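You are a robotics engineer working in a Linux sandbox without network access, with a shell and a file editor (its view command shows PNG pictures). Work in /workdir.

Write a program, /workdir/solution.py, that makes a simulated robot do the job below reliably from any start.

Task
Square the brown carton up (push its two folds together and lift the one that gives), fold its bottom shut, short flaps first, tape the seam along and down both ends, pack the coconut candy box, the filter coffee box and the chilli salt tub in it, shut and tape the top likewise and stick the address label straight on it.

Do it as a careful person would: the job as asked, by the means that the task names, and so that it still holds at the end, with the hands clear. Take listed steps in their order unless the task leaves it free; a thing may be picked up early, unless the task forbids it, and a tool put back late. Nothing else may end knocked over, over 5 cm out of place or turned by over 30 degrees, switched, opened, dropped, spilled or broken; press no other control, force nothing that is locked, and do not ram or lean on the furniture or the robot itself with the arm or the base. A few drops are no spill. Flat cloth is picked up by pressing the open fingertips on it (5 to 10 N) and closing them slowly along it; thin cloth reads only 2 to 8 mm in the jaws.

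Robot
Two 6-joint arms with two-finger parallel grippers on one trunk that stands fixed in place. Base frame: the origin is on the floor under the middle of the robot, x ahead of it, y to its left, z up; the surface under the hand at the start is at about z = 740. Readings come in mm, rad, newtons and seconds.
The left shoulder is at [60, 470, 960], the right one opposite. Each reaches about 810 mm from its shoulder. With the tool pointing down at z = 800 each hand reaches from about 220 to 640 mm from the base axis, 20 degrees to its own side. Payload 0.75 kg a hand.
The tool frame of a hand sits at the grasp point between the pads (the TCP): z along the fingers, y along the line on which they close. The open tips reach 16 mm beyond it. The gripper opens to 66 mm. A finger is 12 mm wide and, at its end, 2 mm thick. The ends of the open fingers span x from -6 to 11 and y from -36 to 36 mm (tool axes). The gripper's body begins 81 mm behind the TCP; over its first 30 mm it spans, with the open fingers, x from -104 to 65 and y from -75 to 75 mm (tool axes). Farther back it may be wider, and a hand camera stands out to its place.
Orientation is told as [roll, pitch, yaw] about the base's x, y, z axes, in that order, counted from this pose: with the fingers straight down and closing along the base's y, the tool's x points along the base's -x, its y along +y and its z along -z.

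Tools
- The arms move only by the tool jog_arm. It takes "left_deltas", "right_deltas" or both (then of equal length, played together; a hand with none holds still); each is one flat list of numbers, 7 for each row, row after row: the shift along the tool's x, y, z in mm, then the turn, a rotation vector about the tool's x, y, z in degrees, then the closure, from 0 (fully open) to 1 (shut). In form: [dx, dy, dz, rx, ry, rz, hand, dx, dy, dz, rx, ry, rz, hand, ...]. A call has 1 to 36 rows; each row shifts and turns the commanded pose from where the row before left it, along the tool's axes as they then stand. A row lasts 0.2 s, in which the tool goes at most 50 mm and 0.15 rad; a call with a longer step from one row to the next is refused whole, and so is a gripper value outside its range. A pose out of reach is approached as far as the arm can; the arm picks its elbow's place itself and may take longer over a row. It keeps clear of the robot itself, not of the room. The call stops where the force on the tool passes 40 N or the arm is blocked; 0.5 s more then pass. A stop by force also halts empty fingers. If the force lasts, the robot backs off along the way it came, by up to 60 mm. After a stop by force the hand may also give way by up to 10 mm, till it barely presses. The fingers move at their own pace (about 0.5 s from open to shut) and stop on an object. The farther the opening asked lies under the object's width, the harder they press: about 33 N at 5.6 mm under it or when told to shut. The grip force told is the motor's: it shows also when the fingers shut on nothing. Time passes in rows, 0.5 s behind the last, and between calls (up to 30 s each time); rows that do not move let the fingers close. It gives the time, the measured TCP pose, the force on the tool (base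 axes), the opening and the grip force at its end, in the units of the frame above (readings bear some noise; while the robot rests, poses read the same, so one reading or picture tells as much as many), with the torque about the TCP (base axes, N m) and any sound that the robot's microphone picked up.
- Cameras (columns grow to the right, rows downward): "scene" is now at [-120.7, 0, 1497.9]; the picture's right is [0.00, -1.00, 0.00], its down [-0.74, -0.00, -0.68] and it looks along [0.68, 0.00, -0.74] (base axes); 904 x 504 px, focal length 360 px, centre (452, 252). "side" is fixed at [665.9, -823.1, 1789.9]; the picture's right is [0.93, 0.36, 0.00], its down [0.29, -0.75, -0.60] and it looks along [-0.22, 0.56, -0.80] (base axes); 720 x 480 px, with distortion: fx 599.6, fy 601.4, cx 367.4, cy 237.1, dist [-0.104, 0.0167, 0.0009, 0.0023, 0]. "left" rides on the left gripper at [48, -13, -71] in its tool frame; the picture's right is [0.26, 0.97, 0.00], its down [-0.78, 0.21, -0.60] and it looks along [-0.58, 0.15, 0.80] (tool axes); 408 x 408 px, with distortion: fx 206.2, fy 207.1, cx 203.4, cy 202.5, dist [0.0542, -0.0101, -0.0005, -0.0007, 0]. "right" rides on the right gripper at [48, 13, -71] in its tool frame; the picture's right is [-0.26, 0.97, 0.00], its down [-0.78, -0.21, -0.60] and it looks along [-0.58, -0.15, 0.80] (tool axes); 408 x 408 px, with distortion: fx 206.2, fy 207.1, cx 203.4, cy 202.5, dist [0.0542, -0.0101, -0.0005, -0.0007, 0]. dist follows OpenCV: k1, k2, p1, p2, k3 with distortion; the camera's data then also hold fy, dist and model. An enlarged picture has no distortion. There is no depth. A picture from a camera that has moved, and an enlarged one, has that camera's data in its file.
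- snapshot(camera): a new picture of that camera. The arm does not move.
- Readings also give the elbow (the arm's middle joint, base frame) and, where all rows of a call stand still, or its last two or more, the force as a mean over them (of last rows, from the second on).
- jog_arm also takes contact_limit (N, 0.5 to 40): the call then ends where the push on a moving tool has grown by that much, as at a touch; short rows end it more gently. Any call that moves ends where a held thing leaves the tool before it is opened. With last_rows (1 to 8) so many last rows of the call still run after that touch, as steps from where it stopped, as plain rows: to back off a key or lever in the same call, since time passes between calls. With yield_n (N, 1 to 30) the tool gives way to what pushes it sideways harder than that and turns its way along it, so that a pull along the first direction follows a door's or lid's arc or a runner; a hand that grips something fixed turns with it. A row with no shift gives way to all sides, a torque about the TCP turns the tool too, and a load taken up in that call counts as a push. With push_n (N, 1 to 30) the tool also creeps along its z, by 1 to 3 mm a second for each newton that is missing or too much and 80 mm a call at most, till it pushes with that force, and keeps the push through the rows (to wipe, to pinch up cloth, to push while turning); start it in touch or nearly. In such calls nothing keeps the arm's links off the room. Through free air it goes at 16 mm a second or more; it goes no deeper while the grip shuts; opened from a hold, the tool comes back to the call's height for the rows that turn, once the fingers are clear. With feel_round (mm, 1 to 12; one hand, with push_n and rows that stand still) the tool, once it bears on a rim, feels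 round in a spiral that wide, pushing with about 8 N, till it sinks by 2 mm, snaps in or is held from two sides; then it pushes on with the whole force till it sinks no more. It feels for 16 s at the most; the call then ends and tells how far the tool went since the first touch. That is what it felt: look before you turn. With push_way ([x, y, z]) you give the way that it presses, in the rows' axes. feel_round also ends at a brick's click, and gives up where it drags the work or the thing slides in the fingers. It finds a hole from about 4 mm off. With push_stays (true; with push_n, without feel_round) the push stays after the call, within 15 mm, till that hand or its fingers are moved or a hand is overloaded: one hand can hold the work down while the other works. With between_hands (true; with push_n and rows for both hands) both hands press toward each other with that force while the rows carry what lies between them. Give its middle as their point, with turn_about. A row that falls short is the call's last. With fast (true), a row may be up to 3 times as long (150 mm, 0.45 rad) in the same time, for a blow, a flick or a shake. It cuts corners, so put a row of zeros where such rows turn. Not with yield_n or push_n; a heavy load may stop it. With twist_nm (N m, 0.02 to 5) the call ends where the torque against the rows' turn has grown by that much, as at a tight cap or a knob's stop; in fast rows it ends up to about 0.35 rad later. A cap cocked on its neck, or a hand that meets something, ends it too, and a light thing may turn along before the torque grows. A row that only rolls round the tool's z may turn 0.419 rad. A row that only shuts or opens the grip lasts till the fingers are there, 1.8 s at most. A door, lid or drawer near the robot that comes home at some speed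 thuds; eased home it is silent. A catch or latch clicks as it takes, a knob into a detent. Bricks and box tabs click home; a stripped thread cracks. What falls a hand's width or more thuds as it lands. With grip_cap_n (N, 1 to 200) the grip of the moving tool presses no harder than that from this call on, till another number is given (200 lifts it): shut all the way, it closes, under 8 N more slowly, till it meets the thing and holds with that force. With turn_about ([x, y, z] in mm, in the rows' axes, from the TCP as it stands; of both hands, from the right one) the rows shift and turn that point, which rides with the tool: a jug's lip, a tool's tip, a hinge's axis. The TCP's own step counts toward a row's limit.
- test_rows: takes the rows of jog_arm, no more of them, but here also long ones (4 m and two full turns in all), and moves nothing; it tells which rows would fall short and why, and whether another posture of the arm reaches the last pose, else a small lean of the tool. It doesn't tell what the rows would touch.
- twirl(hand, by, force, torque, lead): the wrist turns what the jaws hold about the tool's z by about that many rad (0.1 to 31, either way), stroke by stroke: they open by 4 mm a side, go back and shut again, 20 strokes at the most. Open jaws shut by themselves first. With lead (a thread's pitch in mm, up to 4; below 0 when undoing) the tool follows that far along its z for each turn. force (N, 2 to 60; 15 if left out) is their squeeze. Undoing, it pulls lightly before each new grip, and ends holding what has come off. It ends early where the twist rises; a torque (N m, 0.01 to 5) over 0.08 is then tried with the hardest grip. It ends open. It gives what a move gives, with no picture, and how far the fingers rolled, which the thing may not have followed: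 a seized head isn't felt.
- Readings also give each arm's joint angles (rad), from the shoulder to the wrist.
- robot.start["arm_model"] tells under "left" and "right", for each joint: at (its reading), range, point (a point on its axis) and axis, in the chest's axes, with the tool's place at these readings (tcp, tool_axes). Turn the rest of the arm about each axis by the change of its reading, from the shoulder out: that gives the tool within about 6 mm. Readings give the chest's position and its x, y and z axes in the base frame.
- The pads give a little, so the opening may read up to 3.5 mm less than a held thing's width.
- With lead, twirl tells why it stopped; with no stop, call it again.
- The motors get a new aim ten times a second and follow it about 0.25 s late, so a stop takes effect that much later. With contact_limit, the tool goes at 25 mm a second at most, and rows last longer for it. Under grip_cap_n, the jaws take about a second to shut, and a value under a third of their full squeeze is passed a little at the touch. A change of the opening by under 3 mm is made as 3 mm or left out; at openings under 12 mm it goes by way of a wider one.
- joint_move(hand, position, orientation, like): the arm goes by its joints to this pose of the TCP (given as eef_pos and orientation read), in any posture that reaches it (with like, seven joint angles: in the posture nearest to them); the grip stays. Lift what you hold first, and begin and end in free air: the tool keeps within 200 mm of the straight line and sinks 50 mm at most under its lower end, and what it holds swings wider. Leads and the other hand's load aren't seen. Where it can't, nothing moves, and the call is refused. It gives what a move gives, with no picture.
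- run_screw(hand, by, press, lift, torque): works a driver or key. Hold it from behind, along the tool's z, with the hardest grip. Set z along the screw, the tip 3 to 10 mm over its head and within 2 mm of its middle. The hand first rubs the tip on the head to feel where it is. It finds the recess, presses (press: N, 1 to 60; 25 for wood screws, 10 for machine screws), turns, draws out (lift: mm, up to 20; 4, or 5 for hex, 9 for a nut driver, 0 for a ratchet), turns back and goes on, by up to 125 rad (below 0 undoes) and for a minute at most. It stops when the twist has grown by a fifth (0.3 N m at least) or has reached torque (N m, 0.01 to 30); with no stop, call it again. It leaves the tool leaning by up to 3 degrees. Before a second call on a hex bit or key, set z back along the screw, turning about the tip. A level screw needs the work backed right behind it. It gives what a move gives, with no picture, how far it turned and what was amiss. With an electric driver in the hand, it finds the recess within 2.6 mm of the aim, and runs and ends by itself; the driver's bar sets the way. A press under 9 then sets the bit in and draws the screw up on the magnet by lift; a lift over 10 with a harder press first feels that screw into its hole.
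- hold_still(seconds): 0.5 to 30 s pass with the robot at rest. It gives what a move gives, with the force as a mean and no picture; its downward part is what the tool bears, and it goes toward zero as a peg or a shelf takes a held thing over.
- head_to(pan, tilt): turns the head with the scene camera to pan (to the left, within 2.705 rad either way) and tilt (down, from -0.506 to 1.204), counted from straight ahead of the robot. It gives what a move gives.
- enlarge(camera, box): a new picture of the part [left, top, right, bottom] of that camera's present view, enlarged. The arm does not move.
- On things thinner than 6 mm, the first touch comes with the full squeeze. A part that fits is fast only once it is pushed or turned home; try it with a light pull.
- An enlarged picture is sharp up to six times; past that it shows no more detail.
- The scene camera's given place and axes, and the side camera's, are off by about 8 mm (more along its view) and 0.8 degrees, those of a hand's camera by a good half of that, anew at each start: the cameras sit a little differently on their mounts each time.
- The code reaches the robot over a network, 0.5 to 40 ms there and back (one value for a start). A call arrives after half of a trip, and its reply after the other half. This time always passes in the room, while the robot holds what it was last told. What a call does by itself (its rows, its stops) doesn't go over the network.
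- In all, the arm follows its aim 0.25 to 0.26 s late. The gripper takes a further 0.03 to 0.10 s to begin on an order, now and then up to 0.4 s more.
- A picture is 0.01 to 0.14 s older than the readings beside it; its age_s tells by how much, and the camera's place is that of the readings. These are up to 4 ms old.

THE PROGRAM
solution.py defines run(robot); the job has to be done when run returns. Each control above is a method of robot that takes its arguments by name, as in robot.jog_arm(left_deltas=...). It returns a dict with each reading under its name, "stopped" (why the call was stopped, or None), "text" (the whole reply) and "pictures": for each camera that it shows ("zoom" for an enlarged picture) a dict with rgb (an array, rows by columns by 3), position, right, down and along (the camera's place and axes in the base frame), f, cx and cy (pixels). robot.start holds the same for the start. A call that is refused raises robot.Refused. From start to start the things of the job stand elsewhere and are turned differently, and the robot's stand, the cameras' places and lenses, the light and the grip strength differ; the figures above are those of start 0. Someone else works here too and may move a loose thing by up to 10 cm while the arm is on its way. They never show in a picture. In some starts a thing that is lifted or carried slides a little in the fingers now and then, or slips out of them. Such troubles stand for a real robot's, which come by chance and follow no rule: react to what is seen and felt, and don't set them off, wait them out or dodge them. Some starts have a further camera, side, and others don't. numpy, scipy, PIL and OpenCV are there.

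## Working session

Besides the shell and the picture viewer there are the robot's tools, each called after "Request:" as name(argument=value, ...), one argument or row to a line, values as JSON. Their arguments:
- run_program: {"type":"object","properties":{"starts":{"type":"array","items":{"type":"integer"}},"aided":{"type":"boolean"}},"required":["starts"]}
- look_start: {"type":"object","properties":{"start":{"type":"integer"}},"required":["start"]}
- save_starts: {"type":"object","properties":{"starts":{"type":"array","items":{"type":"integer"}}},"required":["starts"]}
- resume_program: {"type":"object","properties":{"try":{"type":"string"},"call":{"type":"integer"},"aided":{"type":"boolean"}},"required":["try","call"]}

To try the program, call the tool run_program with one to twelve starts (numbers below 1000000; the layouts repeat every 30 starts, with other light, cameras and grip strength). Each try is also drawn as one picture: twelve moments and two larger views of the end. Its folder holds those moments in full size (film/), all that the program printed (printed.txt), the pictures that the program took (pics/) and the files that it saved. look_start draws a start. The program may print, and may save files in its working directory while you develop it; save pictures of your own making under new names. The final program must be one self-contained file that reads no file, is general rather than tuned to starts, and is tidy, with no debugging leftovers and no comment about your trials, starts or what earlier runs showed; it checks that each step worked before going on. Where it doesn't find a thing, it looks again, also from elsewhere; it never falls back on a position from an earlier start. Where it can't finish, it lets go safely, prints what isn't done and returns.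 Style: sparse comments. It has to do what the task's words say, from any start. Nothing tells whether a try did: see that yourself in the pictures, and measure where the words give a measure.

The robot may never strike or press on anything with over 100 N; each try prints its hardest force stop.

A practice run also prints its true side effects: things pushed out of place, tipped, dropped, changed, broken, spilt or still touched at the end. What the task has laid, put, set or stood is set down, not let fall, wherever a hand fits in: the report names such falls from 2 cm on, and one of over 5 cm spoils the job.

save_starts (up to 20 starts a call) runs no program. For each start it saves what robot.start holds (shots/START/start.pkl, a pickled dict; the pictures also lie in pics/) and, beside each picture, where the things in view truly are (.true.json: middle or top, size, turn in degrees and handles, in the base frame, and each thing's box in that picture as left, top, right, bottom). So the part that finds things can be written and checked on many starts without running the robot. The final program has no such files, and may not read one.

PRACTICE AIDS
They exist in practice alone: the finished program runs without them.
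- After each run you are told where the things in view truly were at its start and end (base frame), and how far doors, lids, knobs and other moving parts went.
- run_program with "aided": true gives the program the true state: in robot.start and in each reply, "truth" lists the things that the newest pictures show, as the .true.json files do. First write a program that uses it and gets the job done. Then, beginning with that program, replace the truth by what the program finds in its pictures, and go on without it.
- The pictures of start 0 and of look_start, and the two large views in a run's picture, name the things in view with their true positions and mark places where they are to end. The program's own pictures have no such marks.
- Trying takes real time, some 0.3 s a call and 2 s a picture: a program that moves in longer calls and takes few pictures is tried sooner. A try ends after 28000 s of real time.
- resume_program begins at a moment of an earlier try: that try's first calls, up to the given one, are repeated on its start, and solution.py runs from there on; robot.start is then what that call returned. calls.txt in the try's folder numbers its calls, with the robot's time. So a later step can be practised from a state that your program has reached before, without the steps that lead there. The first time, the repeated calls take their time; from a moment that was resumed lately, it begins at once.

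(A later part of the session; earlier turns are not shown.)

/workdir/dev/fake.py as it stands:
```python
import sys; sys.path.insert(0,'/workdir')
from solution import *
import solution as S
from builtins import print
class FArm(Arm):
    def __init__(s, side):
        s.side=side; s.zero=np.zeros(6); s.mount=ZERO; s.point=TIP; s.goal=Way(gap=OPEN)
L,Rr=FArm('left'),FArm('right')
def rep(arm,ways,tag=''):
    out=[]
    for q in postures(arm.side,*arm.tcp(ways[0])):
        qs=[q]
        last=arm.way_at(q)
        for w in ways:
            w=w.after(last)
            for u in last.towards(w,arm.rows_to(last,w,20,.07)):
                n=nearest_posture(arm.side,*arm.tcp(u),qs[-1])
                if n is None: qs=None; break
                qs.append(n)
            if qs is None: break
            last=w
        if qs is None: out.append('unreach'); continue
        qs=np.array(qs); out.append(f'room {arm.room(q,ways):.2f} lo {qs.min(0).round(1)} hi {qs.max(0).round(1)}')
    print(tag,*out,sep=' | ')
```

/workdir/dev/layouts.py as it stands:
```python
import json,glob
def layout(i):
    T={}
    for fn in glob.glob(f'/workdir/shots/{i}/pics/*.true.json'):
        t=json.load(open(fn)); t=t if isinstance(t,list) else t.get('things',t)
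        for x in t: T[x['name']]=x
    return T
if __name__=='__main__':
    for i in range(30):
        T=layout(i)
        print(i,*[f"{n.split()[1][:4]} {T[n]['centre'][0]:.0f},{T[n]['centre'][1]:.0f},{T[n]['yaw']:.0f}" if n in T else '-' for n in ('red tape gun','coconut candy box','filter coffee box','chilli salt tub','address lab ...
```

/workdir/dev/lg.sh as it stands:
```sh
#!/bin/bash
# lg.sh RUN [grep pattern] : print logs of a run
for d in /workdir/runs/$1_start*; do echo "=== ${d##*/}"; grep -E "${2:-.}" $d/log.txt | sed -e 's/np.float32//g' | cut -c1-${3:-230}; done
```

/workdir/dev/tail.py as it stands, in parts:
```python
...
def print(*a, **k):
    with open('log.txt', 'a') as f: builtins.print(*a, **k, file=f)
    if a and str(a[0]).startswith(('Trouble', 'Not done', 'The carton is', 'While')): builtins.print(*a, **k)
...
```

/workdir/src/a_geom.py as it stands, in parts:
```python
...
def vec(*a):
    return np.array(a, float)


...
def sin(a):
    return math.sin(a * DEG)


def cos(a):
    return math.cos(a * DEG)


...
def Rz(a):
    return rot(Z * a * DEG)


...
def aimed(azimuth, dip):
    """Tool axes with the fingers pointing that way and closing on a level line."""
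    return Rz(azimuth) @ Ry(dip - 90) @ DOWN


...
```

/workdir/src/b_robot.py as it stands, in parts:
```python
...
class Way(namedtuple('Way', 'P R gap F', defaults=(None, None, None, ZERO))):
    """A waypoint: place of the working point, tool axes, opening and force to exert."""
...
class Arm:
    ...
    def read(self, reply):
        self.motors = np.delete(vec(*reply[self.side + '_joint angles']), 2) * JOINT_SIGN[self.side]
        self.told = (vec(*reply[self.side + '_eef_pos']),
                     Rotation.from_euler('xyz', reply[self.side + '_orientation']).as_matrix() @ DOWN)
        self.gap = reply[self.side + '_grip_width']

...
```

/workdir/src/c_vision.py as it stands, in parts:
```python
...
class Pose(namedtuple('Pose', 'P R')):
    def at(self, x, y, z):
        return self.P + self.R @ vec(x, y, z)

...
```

```bash
cd /workdir; dev/lg.sh 072 '.' 260 | grep -v -E '^good|^cal' | awk '/=== 072_start0/{p=1} /=== 072_start11/{p=0} p' | head -70
```

```text
=== 072_start0
q1.00 good green [0.94 0.58] good card [0.92 0.76] good red [0.98 0.76 0.8 0.68] errors candy [7.1 -6.7] -0.5 salt [9.4 -7.2] 21.0 coffee [11 -8.3] -0.5 tape [-1.9 -7.2] -1.5 label [8.5 -9.3] -0.8 work [365 -235 740]
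edge 241.55
MARK survey 51 t 54
goal [345 -130 740] [19, 18]
q1.00 flat [387.4 -118.1 31.5 2 0] | true [382.0, -109.0, 742.0] 33.0 tilt 0 wall 2.0
q1.00 q1.00 flat [348 -126.7 2 2 0] | true [344.0, -119.0, 742.0] 3.0 tilt 0 wall 2.0
q1.00 q1.00 touch left [749.9 746.9 742.3 740.4 740.6 740.6] aim 739.5; touch right [752.6 748.7 746.5 744.4 741.8 741.8 741.9 741.6] aim 735.5; cal 28 0.55 [1.5 -2 -4.7] [0.1 -0.5 0 -3.8 -3.2 -1.2] [-1 -0.3 -2.1] [0.3 -0.1 1.3 -3.3 -0.5 -4.6] [1 0.7 1.1]
q1.00 pushed l [-1 -3 0] F[2 6 10] w0 r [-1 3 1] F[1 -8 4] w0
sweep 0 l [-2 -3 -1] F[-3 19 8] w0 r [0 -1 0] F[-3 -18 -1] w0
q1.00 lying [350.5 -128.1 3 11.6 -0.4] | true [345.0, -120.0, 742.0] 4.0 tilt 0 wall 12.2
top l [-2 -4 -1] F[2 1 7] w0 r [-1 3 0] F[0 -2 -4] w0 | true [344.0, -122.0, 743.0] 3.0 tilt 0 wall 69.9
q0.99 lying [347.5 -128.1 2.5 22.2 0] | true [344.0, -121.0, 742.0] 3.0 tilt 0 wall 22.4
q0.99 lying [347.5 -128.1 2.5 22.2 0] | true [344.0, -121.0, 742.0] 3.0 tilt 0 wall 22.4
risen l [0 9 -21] F[6 -5 -13] w0 r [6 -6 3] F[0 -6 0] w58 | true [377.0, -220.0, 752.0] 1.0 tilt 4 wall 77.6
drop [0 0 -1.003] l [0 9 -21] F[7 -6 -13] w0 r [7 -6 4] F[-3 -5 2] w58
STOP 112 stopped in row 3 (right hand): the held thing left the tool; the commanded pose is now the measured one
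over l [3 1 16] F[4 -4 -2] w0 r [4 4 5] F[-5 -3 0] w55 ['thud'] | true [373.0, -101.0, 742.0] 1.0 tilt 0 wall 36.0
q0.99 lying [377.5 -109.5 0.2 36 0] | true [373.0, -101.0, 742.0] 1.0 tilt 0 wall 36.0
Trouble squaring the carton up: the carton is not square.
  FAILED call 120 t 145 l [2 1 15] F[4 -4 -4] w0 r [3 1 5] F[-1 1 -5] w55 | true [374 -166 790] 1.0 tilt 0 wall 36.0 bot [0, 0, 0, 0] top [0, 0, 0, 0] ['square:1064']
q0.99 lying [377.5 -109.5 0.2 36.1 0] | true [373.0, -101.0, 742.0] 1.0 tilt 0 wall 36.0
q0.99 lying [377.5 -109.5 0.2 36.1 0] | true [373.0, -101.0, 742.0] 1.0 tilt 0 wall 36.0
risen l [-5 -1 -7] F[10 -12 -10] w0 r [-2 1 -1] F[0 -4 -2] w56 | true [371.0, -230.0, 752.0] 1.0 tilt 2 wall 92.1
drop [0 0 -9.302] l [-4 -1 -6] F[10 -11 -9] w0 r [1 2 4] F[0 -1 9] w56
over l [1 1 -1] F[4 -3 -3] w0 r [2 3 4] F[-6 -5 4] w56 | true [375.0, -223.0, 742.0] 2.0 tilt 0 wall 135.0
q0.99 lying [377.5 -233.5 0.5 92.6 0] | true [374.0, -223.0, 742.0] 1.0 tilt 0 wall 91.7
MARK square_up 154 t 190
q0.99 lying [377.5 -233.5 0.5 92.6 0] | true [374.0, -223.0, 742.0] 1.0 tilt 0 wall 91.7
q0.99 lying [377.5 -233.5 0.5 92.6 0] | true [374.0, -223.0, 742.0] 1.0 tilt 0 wall 91.7
squeeze l [1 -1 0] F[-8 28 6] w58 r [2 -1 0] F[2 -19 0] w59 | true [376 -222 824] 1.0 tilt 0 wall 90.4 bot [0, 0, 1, 0] top [0, 0, 0, 0]
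rolled l [-13 -6 -4] F[-11 26 1] w58 r [3 -5 0] F[-5 -15 1] w59 | true [360 -233 962] 6.0 tilt 90 wall 83.1 bot [0, 0, 1, 0] top [0, 0, 0, 0]
down l [-11 -5 3] F[-10 28 8] w58 r [4 -4 4] F[-4 -16 10] w59 | true [362 -232 871] 6.0 tilt 90 wall 84.3 bot [0, 0, 1, 0] top [0, 0, 0, 0]
box [367 -239 4.5 85] 0.98 | true [364 -230 871] 5.0 tilt 90 wall 85.5 bot [0, 0, 1, 0] top [1, 0, 0, 0]
MARK stand 180 t 226
box [369.5 -239 1.5] 0.96 | true [364 -230 871] 5.0 tilt 90 wall 85.5 bot [0, 0, 1, 0] top [1, 0, 0, 0]
box [367.5 -239 1.5] 0.95 | true [364 -230 871] 5.0 tilt 90 wall 85.5 bot [0, 0, 1, 0] top [1, 0, 0, 0]
shorts l [0 -2 0] F[-5 9 4] w61 r [1 0 -1] F[1 0 5] w59 | true [362 -231 871] 6.0 tilt 90 wall 87.6 bot [-1, 104, -1, 104] top [1, 0, 0, 0]
box [365.5 -240.5 5] 0.97 | true [362 -230 871] 6.0 tilt 90 wall 87.7 bot [-1, 59, -1, 58] top [1, 0, 0, 0]
STOP 205 stopped in row 3 (right hand): the held thing left the tool; the commanded pose is now the measured one
crease l [-1 0 3] F[1 -1 1] w61 r [1 1 -1] F[5 1 -4] w18 | true [361 -228 872] 8.0 tilt 90 wall 87.5 bot [-1, 58, -1, 154] top [1, 0, 0, 0]
box [365 -240.5 7] 0.97 | true [361 -229 871] 8.0 tilt 90 wall 87.5 bot [-1, 58, -1, 104] top [1, 0, 0, 0]
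pin l [-1 -2 -5] F[-2 3 16] w40 r [1 0 -9] F[-3 -1 -2] w0 | true [361 -229 872] 8.0 tilt 90 wall 87.6 bot [-1, 106, -1, 91] top [1, 0, 0, 0]
far l [-3 -2 -6] F[4 -7 16] w40 r [-1 -1 1] F[4 -2 17] w0 | true [354 -230 872] 4.0 tilt 90 wall 90.9 bot [90, 106, -1, 91] top [0, 0, 1, 0]
near l [3 -1 3] F[4 -5 16] w66 r [0 -1 0] F[-4 -4 16] w0 | true [354 -228 871] 4.0 tilt 90 wall 91.1 bot [90, 90, 90, 91] top [1, 0, 0, 0]
held l [2 -2 3] F[-1 3 21] w66 r [-1 -1 -6] F[-1 1 -6] w0 | true [354 -228 871] 4.0 tilt 90 wall 91.1 bot [90, 90, 90, 91] top [1, 0, 0, 0]
MARK shut 229 t 301
held gun [-24 -1.5 -1.8] 0.93 [-92.7 -36.6 209.6] | true roller in tool [-98 -33.7 210.8] turn [0.6 -23.4 1.5]
held gun [7 -3 -2.1] 0.95 [24.9 -36.8 225.7] | true roller in tool [22.8 -33.8 231.6] turn [0.8 8.3 1.4]
held gun [20 1.9 -2.5] 0.94 [75.1 -36.7 218.6] | true roller in tool [69.1 -34.6 221] turn [0.8 20.9 -1.6]
[0.03, 0.01, 0.01, 0.0, 0.01, 0.01, 0.0]
[0.01, 0.01, 0.68, 0.64, 0.68, 0.67, 0.66]
Trouble taping the bottom: the left arm cannot reach [308 -217 950].
  FAILED call 254 t 336 l [1 -2 3] F[0 1 22] w66 r [-1 5 -2] F[-8 7 -11] w22 ['rip, rip', 'snap'] | true [354 -228 871] 4.0 tilt 90 wall 91.1 bot [90, 90, 90, 91] top [1, 0, 0, 0] ['run_tape:1412', 'go:267', 'play:362']
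While letting go: the right arm cannot reach [392 -519 1048]
While letting go: the right arm cannot reach [392 -519 1048]
While letting go: the right arm cannot reach [392 -519 1048]
Trouble taping the bottom: the tape gun is not seen.
  FAILED call 269 t 342 l [1 -2 3] F[2 -2 22] w66 r [0 3 -1] F[-6 6 -9] w22 | true [354 -228 871] 4.0 tilt 90 wall 91.1 bot [90, 90, 90, 91] top [1, 0, 0, 0] ['take_gun:1308', 'search:858', 'search:853']
While letting go: the right arm cannot reach [392 -519 1048]
While letting go: the right arm cannot reach [392 -519 1048]
While letting go: the right arm cannot reach [392 -519 1048]
Trouble taping the bottom: the tape gun is not seen.
  FAILED call 284 t 348 l [1 -2 3] F[2 -1 22] w66 r [1 2 0] F[-3 4 -6] w22 | true [354 -228 871] 4.0 tilt 90 wall 91.1 bot [90, 90, 90, 91] top [1, 0, 0, 0] ['take_gun:1308', 'search:858', 'search:853']
While letting go: the right arm cannot reach [392 -519 1048]
While letting go: the right arm cannot reach [392 -519 1048]
While letting go: the right arm cannot reach [392 -519 1048]
Trouble taping the bottom: the tape gun is not seen.
  FAILED call 299 t 354 l [1 -2 3] F[0 -1 22] w66 r [1 3 0] F[-1 3 -6] w22 | true [354 -228 871] 4.0 tilt 90 wall 91.1 bot [90, 90, 90, 91] top [1, 0, 0, 0] ['take_gun:1308', 'search:858', 'search:853']
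While letting go: the right arm cannot reach [392 -519 1048]
```

```bash
cd /workdir && for s in 18 26; do echo == $s; grep -v -E '^good|^cal' runs/072_start$s/log.txt | cut -c1-220 | head -32; done
```

```text
== 18
q1.00 good green [0.89 0.85] good card [0.91 0.77] good red [0.96 0.77 0.6 0.53 0.61 0.53] errors candy [-0.2 0.3] 0.0 salt [1.1 1.6] 0.0 coffee [-0.7 1.2] 0.0 tape [6.2 1.6] 0.5 label [-1.1 1.5] 0.3 work [365 -235 740]
edge 271.95
MARK survey 51 t 53
goal [361.9 -60 740] [35, 21]
q1.00 flat [452.5 -19 0.2 2 0] | true [450.0, -20.0, 742.0] 0.0 tilt 0 wall 2.0
q1.00 q1.00 flat [359.1 -57.1 1 2 0] | true [360.0, -58.0, 742.0] 0.0 tilt 0 wall 2.0
q1.00 q1.00 touch left [751.4 748.7 745.6 742.2 740.5 740.7 740.3] aim 737.0; touch right [753.1 749.8 746.9 744.2 743.6 743.4 743.4] aim 738.0; cal 25 0.53 [1.8 -1.3 22.7] [1.1 -0.4 0.7 -2.5 -0.7 -0.9] [0.9 1.3 -0.1] [0
q1.00 pushed l [-1 -2 0] F[0 13 14] w0 r [-3 1 1] F[-4 -11 4] w0
sweep 0 l [-1 -2 1] F[-6 22 11] w0 r [4 1 3] F[-7 -20 4] w0
q1.00 lying [362.7 -55.3 1.5 13.9 -0.8] | true [361.0, -56.0, 742.0] 1.0 tilt 0 wall 13.3
top l [-1 -2 0] F[-1 7 12] w0 r [0 4 2] F[-7 -7 -1] w0 | true [362.0, -58.0, 744.0] 1.0 tilt 1 wall 68.4
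q0.99 lying [362.2 -55.3 1.5 21.5 0] | true [361.0, -57.0, 742.0] 1.0 tilt 0 wall 21.9
q0.99 lying [362.2 -55.3 1.5 21.9 0] | true [361.0, -57.0, 742.0] 1.0 tilt 0 wall 21.9
risen l [3 9 -19] F[12 -11 -14] w0 r [8 -11 4] F[-1 -10 2] w60 | true [380.0, -230.0, 752.0] 0.0 tilt 5 wall 75.1
drop [0 0 0] l [3 9 -19] F[12 -11 -14] w0 r [8 -11 4] F[-1 -10 2] w60
STOP 111 stopped in row 2 (left hand): the force on the tool passed its limit at 40 N (the readings are from after the stop); the commanded
Trouble squaring the carton up: stopped in row 2 (left hand): the force on the tool passed its limit at 40 N (the readings are from after the stop); the commanded pose is now the measured one.
  FAILED call 111 t 124 l [0 0 0] F[-10 14 5] w0 r [5 -6 5] F[2 0 1] w56 | true [378 -210 831] 0.0 tilt 4 wall 72.8 bot [0, 0, 1, 0] top [0, 0, 0, 0] ['square:1057', 'shift:270', 'go:267']
q0.99 lying [368.2 -143.8 5.5 29 0] | true [366.0, -144.0, 742.0] 5.0 tilt 0 wall 29.3
q0.99 lying [368.2 -143.8 5.2 29.4 0] | true [366.0, -144.0, 742.0] 5.0 tilt 0 wall 29.3
risen l [-1 7 -18] F[12 -12 -14] w0 r [2 -4 1] F[-1 -7 -2] w60 ['thud'] | true [373.0, -232.0, 748.0] 0.0 tilt 2 wall 81.6
drop [0 0 -3.397] l [-1 7 -17] F[8 -6 -12] w0 r [5 -4 5] F[-3 -5 4] w59
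STOP 135 stopped in row 4 (right hand): the held thing left the tool; the commanded pose is now the measured one
over l [2 -2 13] F[5 -5 -3] w0 r [6 3 6] F[-4 -3 0] w56 | true [377.0, -127.0, 742.0] 0.0 tilt 0 wall 36.5
q0.99 lying [379 -126.5 0.5 36.8 0] | true [377.0, -127.0, 742.0] 0.0 tilt 0 wall 36.5
Trouble squaring the carton up: the carton is not square.
  FAILED call 143 t 166 l [2 -2 13] F[4 -3 -2] w0 r [2 1 3] F[0 2 -5] w56 | true [377 -192 792] 0.0 tilt 0 wall 36.5 bot [0, 0, 1, 1] top [0, 0, 1, 1] ['square:1064']
q0.99 lying [378 -127 0.5 37.2 0] | true [377.0, -127.0, 742.0] 0.0 tilt 0 wall 36.5
q0.99 lying [378.5 -126.5 0.5 37.2 0] | true [377.0, -127.0, 742.0] 0.0 tilt 0 wall 36.5
risen l [0 8 -19] F[12 -13 -14] w0 r [3 -6 3] F[-1 -7 -2] w59 | true [375.0, -231.0, 750.0] 0.0 tilt 4 wall 79.6
drop [0 0 0] l [0 8 -19] F[12 -13 -14] w0 r [3 -6 3] F[-1 -7 -2] w59
over l [0 1 -1] F[5 -5 -3] w0 r [2 1 -1] F[-3 -2 0] w57 | true [376.0, -130.0, 742.0] 0.0 tilt 0 wall 36.9
== 26
q1.00 good green [0.85 0.61] good card [0.91 0.77] good red [0.95 0.83 0.53 0.46 0.4 0.39] errors candy [-2.2 -1.6] 2.0 salt [-2.9 -2.7] -41.0 coffee [-2.4 -2.3] 1.0 tape [1.7 -1] -0.2 label [-4.2 -2.1] -0.1 work [365 -2
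edge 267.55
MARK survey 51 t 55
goal [377.6 -170 740] [8, 10]
q1.00 flat [448.9 -122.1 0 2 0] | true [450.0, -120.0, 742.0] 0.0 tilt 0 wall 2.0
q1.00 q1.00 flat [383.4 -167 0.2 2 0] | true [385.0, -165.0, 742.0] 0.0 tilt 0 wall 2.0
q1.00 q1.00 touch right [752.5 749.3 746 744.3 744.5 744.3] aim 740.5; touch left [750.3 748.1 745.3 742.5 738.6 737.1 737.7 737.9] aim 734.5; cal 28 0.76 [-5.6 2.8 -3.7] [0.5 -0.1 0.2 -1.7 0.8 -4.5] [0.5 0.2 -3.4] [-0.2
q1.00 pushed l [1 -1 0] F[7 2 8] w0 r [-1 2 2] F[-4 -10 2] w0
sweep 0 l [1 -2 0] F[4 13 10] w0 r [-2 1 -2] F[1 -17 -4] w0
q1.00 lying [383.9 -164.8 0.2 12.9 -1.5] | true [384.0, -162.0, 742.0] 0.0 tilt 0 wall 11.3
top l [1 -1 0] F[3 1 10] w0 r [0 3 0] F[1 -3 -4] w0 | true [385.0, -165.0, 743.0] 0.0 tilt 0 wall 68.7
q0.99 lying [383.9 -164.3 1 21.5 0] | true [386.0, -163.0, 742.0] 1.0 tilt 0 wall 21.9
q1.00 lying [384.4 -164.3 1 21.5 0] | true [386.0, -163.0, 742.0] 1.0 tilt 0 wall 21.9
risen l [1 9 -19] F[12 -11 -13] w0 r [4 -6 2] F[0 -7 0] w59 | true [378.0, -227.0, 750.0] 0.0 tilt 4 wall 78.5
drop [0 0 -1.869] l [2 9 -19] F[11 -10 -14] w0 r [6 -6 4] F[0 -6 4] w59
STOP 113 stopped in row 2 (right hand): the held thing left the tool; the commanded pose is now the measured one
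over l [2 -1 14] F[5 -5 -3] w0 r [1 -1 -1] F[-5 -4 1] w56 | true [377.0, -34.0, 742.0] 0.0 tilt 0 wall 45.6
q0.90 Trouble squaring the carton up: the carton is not seen lying on the table.
  FAILED call 119 t 141 l [2 -1 15] F[5 -5 -2] w0 r [-2 -3 -4] F[-1 1 -5] w56 | true [376 -102 784] -1.0 tilt 0 wall 30.5 bot [0, 0, 1, 0] top [0, 0, 0, 0] ['square:1063', 'see_lying:923', 'find_lying:668']
q0.99 lying [372.5 -33 0 31 0] | true [377.0, -33.0, 742.0] -1.0 tilt 0 wall 30.5
q0.99 lying [374 -34 -0.5 31 0] | true [377.0, -33.0, 742.0] -1.0 tilt 0 wall 30.5
STOP 138 stopped in row 3 (left hand): the force on the tool passed its limit at 40 N (the readings are from after the stop); the commanded
Trouble squaring the carton up: stopped in row 3 (left hand): the force on the tool passed its limit at 40 N (the readings are from after the stop); the commanded pose is now the measured one.
  FAILED call 138 t 159 l [0 0 0] F[-3 3 4] w0 r [0 0 0] F[0 0 -2] w56 | true [381 -139 781] 0.0 tilt 0 wall 27.7 bot [0, 0, 1, 0] top [0, 0, 0, 0] ['square:1050', 'both:386', 'play:383']
q0.99 lying [379 -69 0.2 27.9 0] | true [381.0, -68.0, 742.0] 0.0 tilt 0 wall 27.7
q0.99 lying [379.5 -69 0.2 27.1 0] | true [381.0, -68.0, 742.0] 0.0 tilt 0 wall 27.7
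risen l [2 -9 21] F[7 -9 2] w0 r [-2 4 0] F[0 -1 -5] w56 | true [392.0, -283.0, 742.0] 3.0 tilt 0 wall 19.6
drop [0 0 -4] l [2 -10 21] F[7 -10 0] w0 r [0 4 4] F[-4 1 2] w56
over l [0 0 -1] F[3 -4 -3] w0 r [0 0 0] F[-6 -3 1] w56 | true [392.0, -283.0, 742.0] 3.0 tilt 0 wall 19.6
q0.99 lying [391 -286.5 2.5 20.2 0] | true [392.0, -283.0, 742.0] 3.0 tilt 0 wall 19.6
Trouble squaring the carton up: the carton is not square.
  FAILED call 169 t 200 l [0 0 -1] F[4 -4 -2] w0 r [0 -1 0] F[0 1 -5] w56 | true [396 -358 770] 3.0 tilt 0 wall 19.6 bot [0, 0, 1, 0] top [0, 0, 0, 0] ['square:1064']
```

```bash
cd /workdir && for s in 127; do echo == $s; grep -v -E '^good|^cal' runs/072_start$s/log.txt | cut -c1-230 | head -48; done; grep -v -E '^good|^cal' runs/072_start11/log.txt | cut -c1-200 | head -12
```

```text
== 127
q0.99 good green [0.83 0.57] good card [0.89 0.72] good red [0.66 0.74 0.95 0.67] errors candy [3.7 4.4] 0.0 salt [2.2 3.1] -38.0 coffee [1.2 3.5] 0.0 tape [6.4 5.3] -0.2 label [1 4] 0.1 work [365 -235 740]
edge 240.0
MARK survey 51 t 54
goal [355 -150 740] [16, 16]
q0.99 flat [349.6 -113.4 -5 2 0] | true [347.0, -118.0, 742.0] -5.0 tilt 0 wall 2.0
q0.99 q0.99 flat [353.2 -144.8 1.5 2 0] | true [350.0, -149.0, 742.0] 1.0 tilt 0 wall 2.0
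q0.99 q0.99 touch right [752.1 749.3 746.1 744.1 742.9 743.1 742.8] aim 738.0; touch left [749.5 747 743.5 742.2 739.5 737.4 738.1 737.4] aim 734.5; cal 22 0.66 [1.2 2 15.6] [0.1 -0.1 1 0.6 -1 -3.1] [-1 -0.6 3.2] [-0.2 -0.1 -0.2 2
q0.99 pushed l [2 1 0] F[0 14 15] w0 r [0 0 1] F[-1 -12 2] w0
sweep 0 l [2 0 0] F[-2 21 12] w0 r [-1 -2 0] F[0 -20 -4] w0
q1.00 lying [354.9 -142.6 1.8 9.9 0] | true [351.0, -148.0, 742.0] 1.0 tilt 0 wall 12.0
top l [3 0 0] F[0 6 13] w0 r [-2 3 0] F[0 -4 -6] w0 | true [352.0, -151.0, 743.0] 2.0 tilt 0 wall 69.9
q0.99 lying [355.4 -143.1 2.2 21.1 0] | true [352.0, -149.0, 742.0] 2.0 tilt 0 wall 22.3
q0.99 lying [355.9 -143.1 2.2 20.8 0] | true [352.0, -149.0, 742.0] 2.0 tilt 0 wall 22.3
risen l [3 3 -6] F[11 -12 -9] w0 r [3 0 4] F[1 -2 0] w56 | true [374.0, -242.0, 754.0] 0.0 tilt 2 wall 92.6
drop [0 0 0] l [3 3 -6] F[11 -12 -9] w0 r [3 0 4] F[1 -2 0] w56
over l [1 1 -1] F[5 -5 -3] w0 r [2 1 0] F[-4 -3 1] w56 | true [371.0, -139.0, 742.0] 0.0 tilt 0 wall 34.5
q0.98 lying [376 -133 0.5 33 0] | true [371.0, -139.0, 742.0] 0.0 tilt 0 wall 34.5
Trouble squaring the carton up: the carton is not square.
  FAILED call 118 t 139 l [1 1 -1] F[4 -5 -2] w0 r [0 1 -1] F[0 2 -5] w56 | true [372 -204 789] 0.0 tilt 0 wall 34.5 bot [0, 0, 0, 0] top [0, 0, 0, 0] ['square:1064']
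q0.98 lying [375 -133 0 34.5 0] | true [371.0, -139.0, 742.0] 0.0 tilt 0 wall 34.5
q0.99 lying [374.5 -133 0.5 34.1 0] | true [371.0, -139.0, 742.0] 0.0 tilt 0 wall 34.5
risen l [-1 0 -4] F[10 -10 -8] w0 r [0 1 0] F[0 -2 -2] w56 | true [369.0, -244.0, 753.0] 1.0 tilt 3 wall 95.0
drop [0 0 -3.817] l [-1 1 -5] F[8 -10 -8] w0 r [2 0 3] F[1 -3 2] w56
over l [1 1 -1] F[4 -4 -3] w0 r [3 -3 0] F[-5 -5 3] w56 | true [376.0, -24.0, 742.0] 0.0 tilt 0 wall 38.0
q0.98 lying [385 -82 3.8 78 0] | true [375.0, -23.0, 742.0] 0.0 tilt 0 wall 38.1
MARK square_up 150 t 182
q0.99 lying [379.5 -19 -0.2 41.2 0] | true [375.0, -23.0, 742.0] 0.0 tilt 0 wall 38.1
q0.99 lying [379.5 -19.5 -0.2 41.2 0] | true [375.0, -23.0, 742.0] 0.0 tilt 0 wall 38.1
STOP 166 stopped in row 7 (right hand): the force on the tool passed its limit at 41 N (the readings are from after the stop); the commande
Trouble standing it bottom up: stopped in row 7 (right hand): the force on the tool passed its limit at 41 N (the readings are from after the stop); the commanded pose is now the measured one.
  FAILED call 166 t 205 l [0 0 0] F[0 -1 -1] w58 r [0 0 0] F[-2 -4 3] w58 | true [382 -78 792] 1.0 tilt 0 wall 37.4 bot [0, 0, 0, 0] top [0, 3, 0, 0] ['both:386', 'play:383']
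q0.99 lying [385 -13.5 -0.2 41.6 0] | true [381.0, -15.0, 742.0] 1.0 tilt 0 wall 37.1
q0.98 lying [385 -13.5 0 43.5 0] | true [381.0, -15.0, 742.0] 1.0 tilt 0 wall 37.1
squeeze l [-8 -11 3] F[-1 8 3] w57 r [9 -12 7] F[-8 -29 13] w55 | true [388 -66 792] 1.0 tilt 0 wall 36.8 bot [0, 0, 0, 0] top [0, 3, 0, 0]
rolled l [-41 -24 2] F[-8 10 2] w58 r [-10 24 -1] F[-7 2 2] w58 | true [382 -58 794] -2.0 tilt 0 wall 38.9 bot [0, 1, 0, 0] top [0, 2, 0, 0]
down l [-40 -25 6] F[-6 9 5] w58 r [-11 24 -1] F[-5 0 6] w58 | true [382 -68 778] -2.0 tilt 0 wall 25.7 bot [0, 1, 0, 0] top [0, 2, 0, 0]
box [341 -97 2 78] 0.86 | true [382 -69 775] -2.0 tilt 0 wall 22.9 bot [0, 1, 0, 0] top [0, 1, 0, 0]
box [341 -76.5 1 84] 0.93 | true [382 -69 775] -2.0 tilt 0 wall 22.9 bot [0, 1, 0, 0] top [0, 1, 0, 0]
MARK stand 197 t 234
box [337.5 -66.5 -2] 0.92 | true [382 -69 775] -2.0 tilt 0 wall 22.9 bot [0, 1, 0, 0] top [0, 1, 0, 0]
box [337.5 -70 -3.5] 0.87 | true [382 -69 775] -2.0 tilt 0 wall 22.9 bot [0, 1, 0, 0] top [0, 1, 0, 0]
box [337.5 -69 -4] 0.88 | true [382 -69 775] -2.0 tilt 0 wall 22.9 bot [0, 1, 0, 0] top [0, 1, 0, 0]
shorts l [1 2 -8] F[-5 6 2] w58 r [0 -2 -5] F[-5 -5 -1] w58 | true [382 -69 775] -2.0 tilt 0 wall 22.9 bot [0, 1, 0, 0] top [0, 1, 0, 0]
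box [337.5 -78 -4] 0.91 | true [382 -69 775] -2.0 tilt 0 wall 22.9 bot [0, 1, 0, 0] top [0, 1, 0, 0]
crease l [-1 1 -1] F[4 -3 -2] w58 r [0 0 0] F[4 5 -2] w18 | true [382 -69 775] -2.0 tilt 0 wall 22.9 bot [0, 1, 0, 0] top [0, 1, 0, 0]
box [337.5 -76 -3.5] 0.91 | true [382 -69 775] -2.0 tilt 0 wall 22.9 bot [0, 1, 0, 0] top [0, 1, 0, 0]
Trouble folding the bottom shut: the right arm has no way through [[467.0, -44.0, 1043.0], [447.0, -43.0, 989.0], [423.0, -41.0, 988.0], [406.0, -40.0, 987.0], [382.0, -39.0, 971.0], [372.0, -38.0, 948.0], [373.0, -38.0, 925.0]].
  FAILED call 230 t 281 l [0 2 -1] F[3 -3 -2] w58 r [-1 0 1] F[0 0 -4] w66 | true [382 -69 775] -2.0 tilt 0 wall 22.9 bot [0, 1, 0, 0] top [0, 1, 0, 0] ['fold_long_flaps:1219', 'enter:325']
q1.00 good green [0.92 0.59] good card [0.91 0.79] good red [0.81 0.69 0.98 0.7 0.52 0.47] errors candy [6.1 -2.9] 0.0 salt [7.4 -4.6] 42.0 coffee [7.6 -2.9] -1.5 tape [0.3 -7.3] -1.0 label [8.2 -5.4]
edge 317.45
MARK survey 51 t 54
goal [417.4 -130 740] [19, 35]
q1.00 flat [450.4 -104 6.5 2 0] | true [447.0, -99.0, 742.0] 7.0 tilt 0 wall 2.0
q1.00 q1.00 flat [417.2 -131.1 -0.5 2 0] | true [415.0, -126.0, 742.0] 0.0 tilt 0 wall 2.0
q1.00 q1.00 touch left [750.4 748.9 744.8 743.9 744.1 742.9] aim 739.5; touch right [751.5 748.4 746 744.2 743.7 743.4 743.7] aim 738.0; cal 29 0.6 [0 1.8 0.4] [0.1 -0.4 0 -2.6 -1.7 -0.9] [-1.3 1.3 -2
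q1.00 pushed l [-1 -1 0] F[4 6 11] w0 r [-3 2 2] F[-3 -9 2] w0
sweep 0 l [0 -2 0] F[4 14 11] w0 r [2 0 0] F[-1 -16 -2] w0
q1.00 lying [418.3 -130 0.5 13.5 -1.5] | true [417.0, -125.0, 742.0] 1.0 tilt 0 wall 12.1
top l [1 -2 1] F[0 6 9] w0 r [-1 4 1] F[-2 -4 -4] w0 | true [418.0, -127.0, 743.0] 1.0 tilt 0 wall 69.9
q0.99 lying [416.3 -129.5 0.2 23 0] | true [418.0, -126.0, 742.0] 1.0 tilt 0 wall 22.3
```

```bash
cd /workdir && cat > /tmp/t3.py <<'E'
exec(open('dev/fake.py').read())
for az,dip in ((45,70),(45,80),(20,70),(0,75),(70,75)):
  for yaw in (-30,-10,0,30):
    pose=Pose(vec(357,-113,740),Rz(yaw))
    ws=[Way(pose.at(0,-225,z),pose.R@aimed(az,dip),0) for z in (130,45,8)]+[Way(vec(375,-355,748),aimed(az,dip),0)]
    rep(Rr,ws,f'{az} {dip} {yaw}')
E
python3 /tmp/t3.py | cut -c1-200; python3 - <<'E'
import sys; sys.path.insert(0,'/workdir/dev')
from layouts import layout
for i in range(30):
    T=layout(i); c=T.get('brown carton inside')
    import math
    y=c['yaw']+90
    print(i,round(c['centre'][0]+45*math.cos(math.radians(y))),round(c['centre'][1]+45*math.sin(math.radians(y))),y,end=' | ')
E
```

```text
45 70 -30 | room -2.23 lo [0.2 -0.4 2.4 -5.3 0.1 0.9] hi [0.9 0.3 2.7 -0.3 0.6 4.8] | room -0.38 lo [0.2 -0.4 2.4 -2.1 -0.6 -2.3] hi [0.9 0.3 2.7 2.8 -0.1 1.6]
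45 70 -10 | room -0.54 lo [0.2 -0.2 2.4 0.1 0.1 -2.2] hi [0.4 0.3 2.6 2.1 0.5 -0.3] | room -0.54 lo [0.2 -0.2 2.4 -3 -0.5 0.9] hi [0.4 0.3 2.6 -1.1 -0.1 2.9]
45 70 0 | room 0.40 lo [0.2 -0.1 2.4 0.3 0.2 -1.5] hi [0.3 0.3 2.5 1.1 0.6 -0.7] | room 0.19 lo [0.2 -0.1 2.4 -2.9 -0.6 1.6] hi [0.3 0.3 2.5 -2 -0.2 2.5]
45 70 30 | room 0.60 lo [0.2 0.3 1.8 0.4 0.2 -1.5] hi [0.2 0.6 2.4 1 0.9 -1.3] | room 0.31 lo [0.2 0.3 1.8 -2.7 -0.9 1.6] hi [0.2 0.6 2.4 -2.1 -0.2 1.8]
45 80 -30 | room 0.44 lo [0.3 -0.3 2.3 -0.4 0.2 -0.7] hi [0.8 0.3 2.6 0.2 0.8 0.9] | room -0.78 lo [0.3 -0.3 2.3 2.7 -0.8 -3.8] hi [0.8 0.3 2.6 3.4 -0.2 -2.2]
45 80 -10 | room 0.57 lo [0.3 -0.1 2.3 0 0.3 -0.7] hi [0.5 0.3 2.5 0.2 0.7 -0.2] | room -0.05 lo [0.3 -0.1 2.3 -3.1 -0.7 2.5] hi [0.5 0.3 2.5 -2.9 -0.3 3]
45 80 0 | room 0.63 lo [0.3 0 2.2 0.1 0.3 -0.7] hi [0.4 0.3 2.3 0.2 0.8 -0.5] | room 0.01 lo [0.3 0 2.2 -3 -0.8 2.5] hi [0.4 0.3 2.3 -2.9 -0.3 2.7]
45 80 30 | room 0.63 lo [0.3 0.3 1.7 0.2 0.4 -1.2] hi [0.3 0.6 2.3 0.2 1 -0.7] | room 0.09 lo [0.3 0.3 1.7 -3 -1 2] hi [0.3 0.6 2.3 -2.9 -0.4 2.5]
20 70 -30 | room -0.40 lo [0.4 -0.3 2.4 -1.5 0.1 0] hi [1 0.3 2.6 0 0.8 2.3] | room -0.40 lo [0.4 -0.3 2.4 1.6 -0.8 -3.1] hi [1 0.3 2.6 3.1 -0.1 -0.9]
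20 70 -10 | room -0.19 lo [0.4 -0.2 2.4 -1.6 0 0] hi [0.6 0.3 2.6 0 0.6 2] | room -0.19 lo [0.4 -0.2 2.4 1.6 -0.6 -3.1] hi [0.6 0.3 2.6 3.1 0 -1.2]
20 70 0 | room 0.23 lo [0.4 -0.1 2.4 -0.7 0 0] hi [0.4 0.3 2.5 0 0.5 0.8] | room -0.08 lo [0.4 -0.1 2.4 2.4 -0.5 -3.1] hi [0.4 0.3 2.5 3.1 0 -2.3]
20 70 30 | room 0.31 lo [0.3 0.2 1.9 0 0.1 -1] hi [0.4 0.5 2.4 0.5 0.7 0] | room -0.10 lo [0.3 0.2 1.9 -3.1 -0.7 2.1] hi [0.4 0.5 2.4 -2.6 -0.1 3.2]
0 75 -30 | room 0.47 lo [0.4 -0.2 2.4 -0.8 0.2 0.8] hi [0.9 0.3 2.5 -0.3 0.9 2.1] | room 0.25 lo [0.4 -0.2 2.4 2.4 -0.9 -2.3] hi [0.9 0.3 2.5 2.8 -0.2 -1]
0 75 -10 | room 0.52 lo [0.4 -0.1 2.4 -0.7 0.2 0.8] hi [0.6 0.3 2.5 -0.3 0.7 1.5] | room 0.19 lo [0.4 -0.1 2.4 2.4 -0.7 -2.3] hi [0.6 0.3 2.5 2.9 -0.2 -1.7]
0 75 0 | room 0.59 lo [0.4 -0.1 2.3 -0.5 0.2 0.6] hi [0.5 0.3 2.4 -0.2 0.7 1] | room 0.11 lo [0.4 -0.1 2.3 2.6 -0.7 -2.5] hi [0.5 0.3 2.4 2.9 -0.2 -2.1]
0 75 30 | room 0.54 lo [0.4 0.3 1.9 -0.4 0.2 -0.3] hi [0.4 0.5 2.4 0.1 0.8 0.8] | room -0.92 lo [0.4 0.3 1.9 -3.6 -0.8 2.9] hi [0.4 0.5 2.4 -3 -0.2 4]
70 75 -30 | room -0.52 lo [0.2 -0.3 2.3 -0.4 0 -1.5] hi [0.7 0.4 2.7 0.8 0.7 0.4] | room -1.61 lo [0.2 -0.3 2.3 2.8 -0.7 -4.7] hi [0.7 0.4 2.7 3.9 0 -2.7]
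70 75 -10 | room 0.53 lo [0.2 -0.2 2.3 0.3 0.2 -1.5] hi [0.4 0.4 2.5 0.7 0.7 -0.9] | room 0.16 lo [0.2 -0.2 2.3 -2.9 -0.7 1.6] hi [0.4 0.4 2.5 -2.4 -0.2 2.3]
70 75 0 | room 0.61 lo [0.2 0 2.2 0.3 0.4 -1.5] hi [0.3 0.4 2.3 0.6 0.8 -1.1] | room 0.21 lo [0.2 0 2.2 -2.8 -0.8 1.6] hi [0.3 0.4 2.3 -2.5 -0.4 2]
70 75 30 | room 0.61 lo [0.2 0.4 1.7 0.3 0.4 -1.8] hi [0.3 0.6 2.3 0.6 1.1 -1.5] | room 0.21 lo [0.2 0.4 1.7 -2.8 -1.1 1.4] hi [0.3 0.6 2.3 -2.6 -0.4 1.6]Traceback (most recent call last):
  File "<stdin>", line 7, in <module>
KeyError: 'centre'
```

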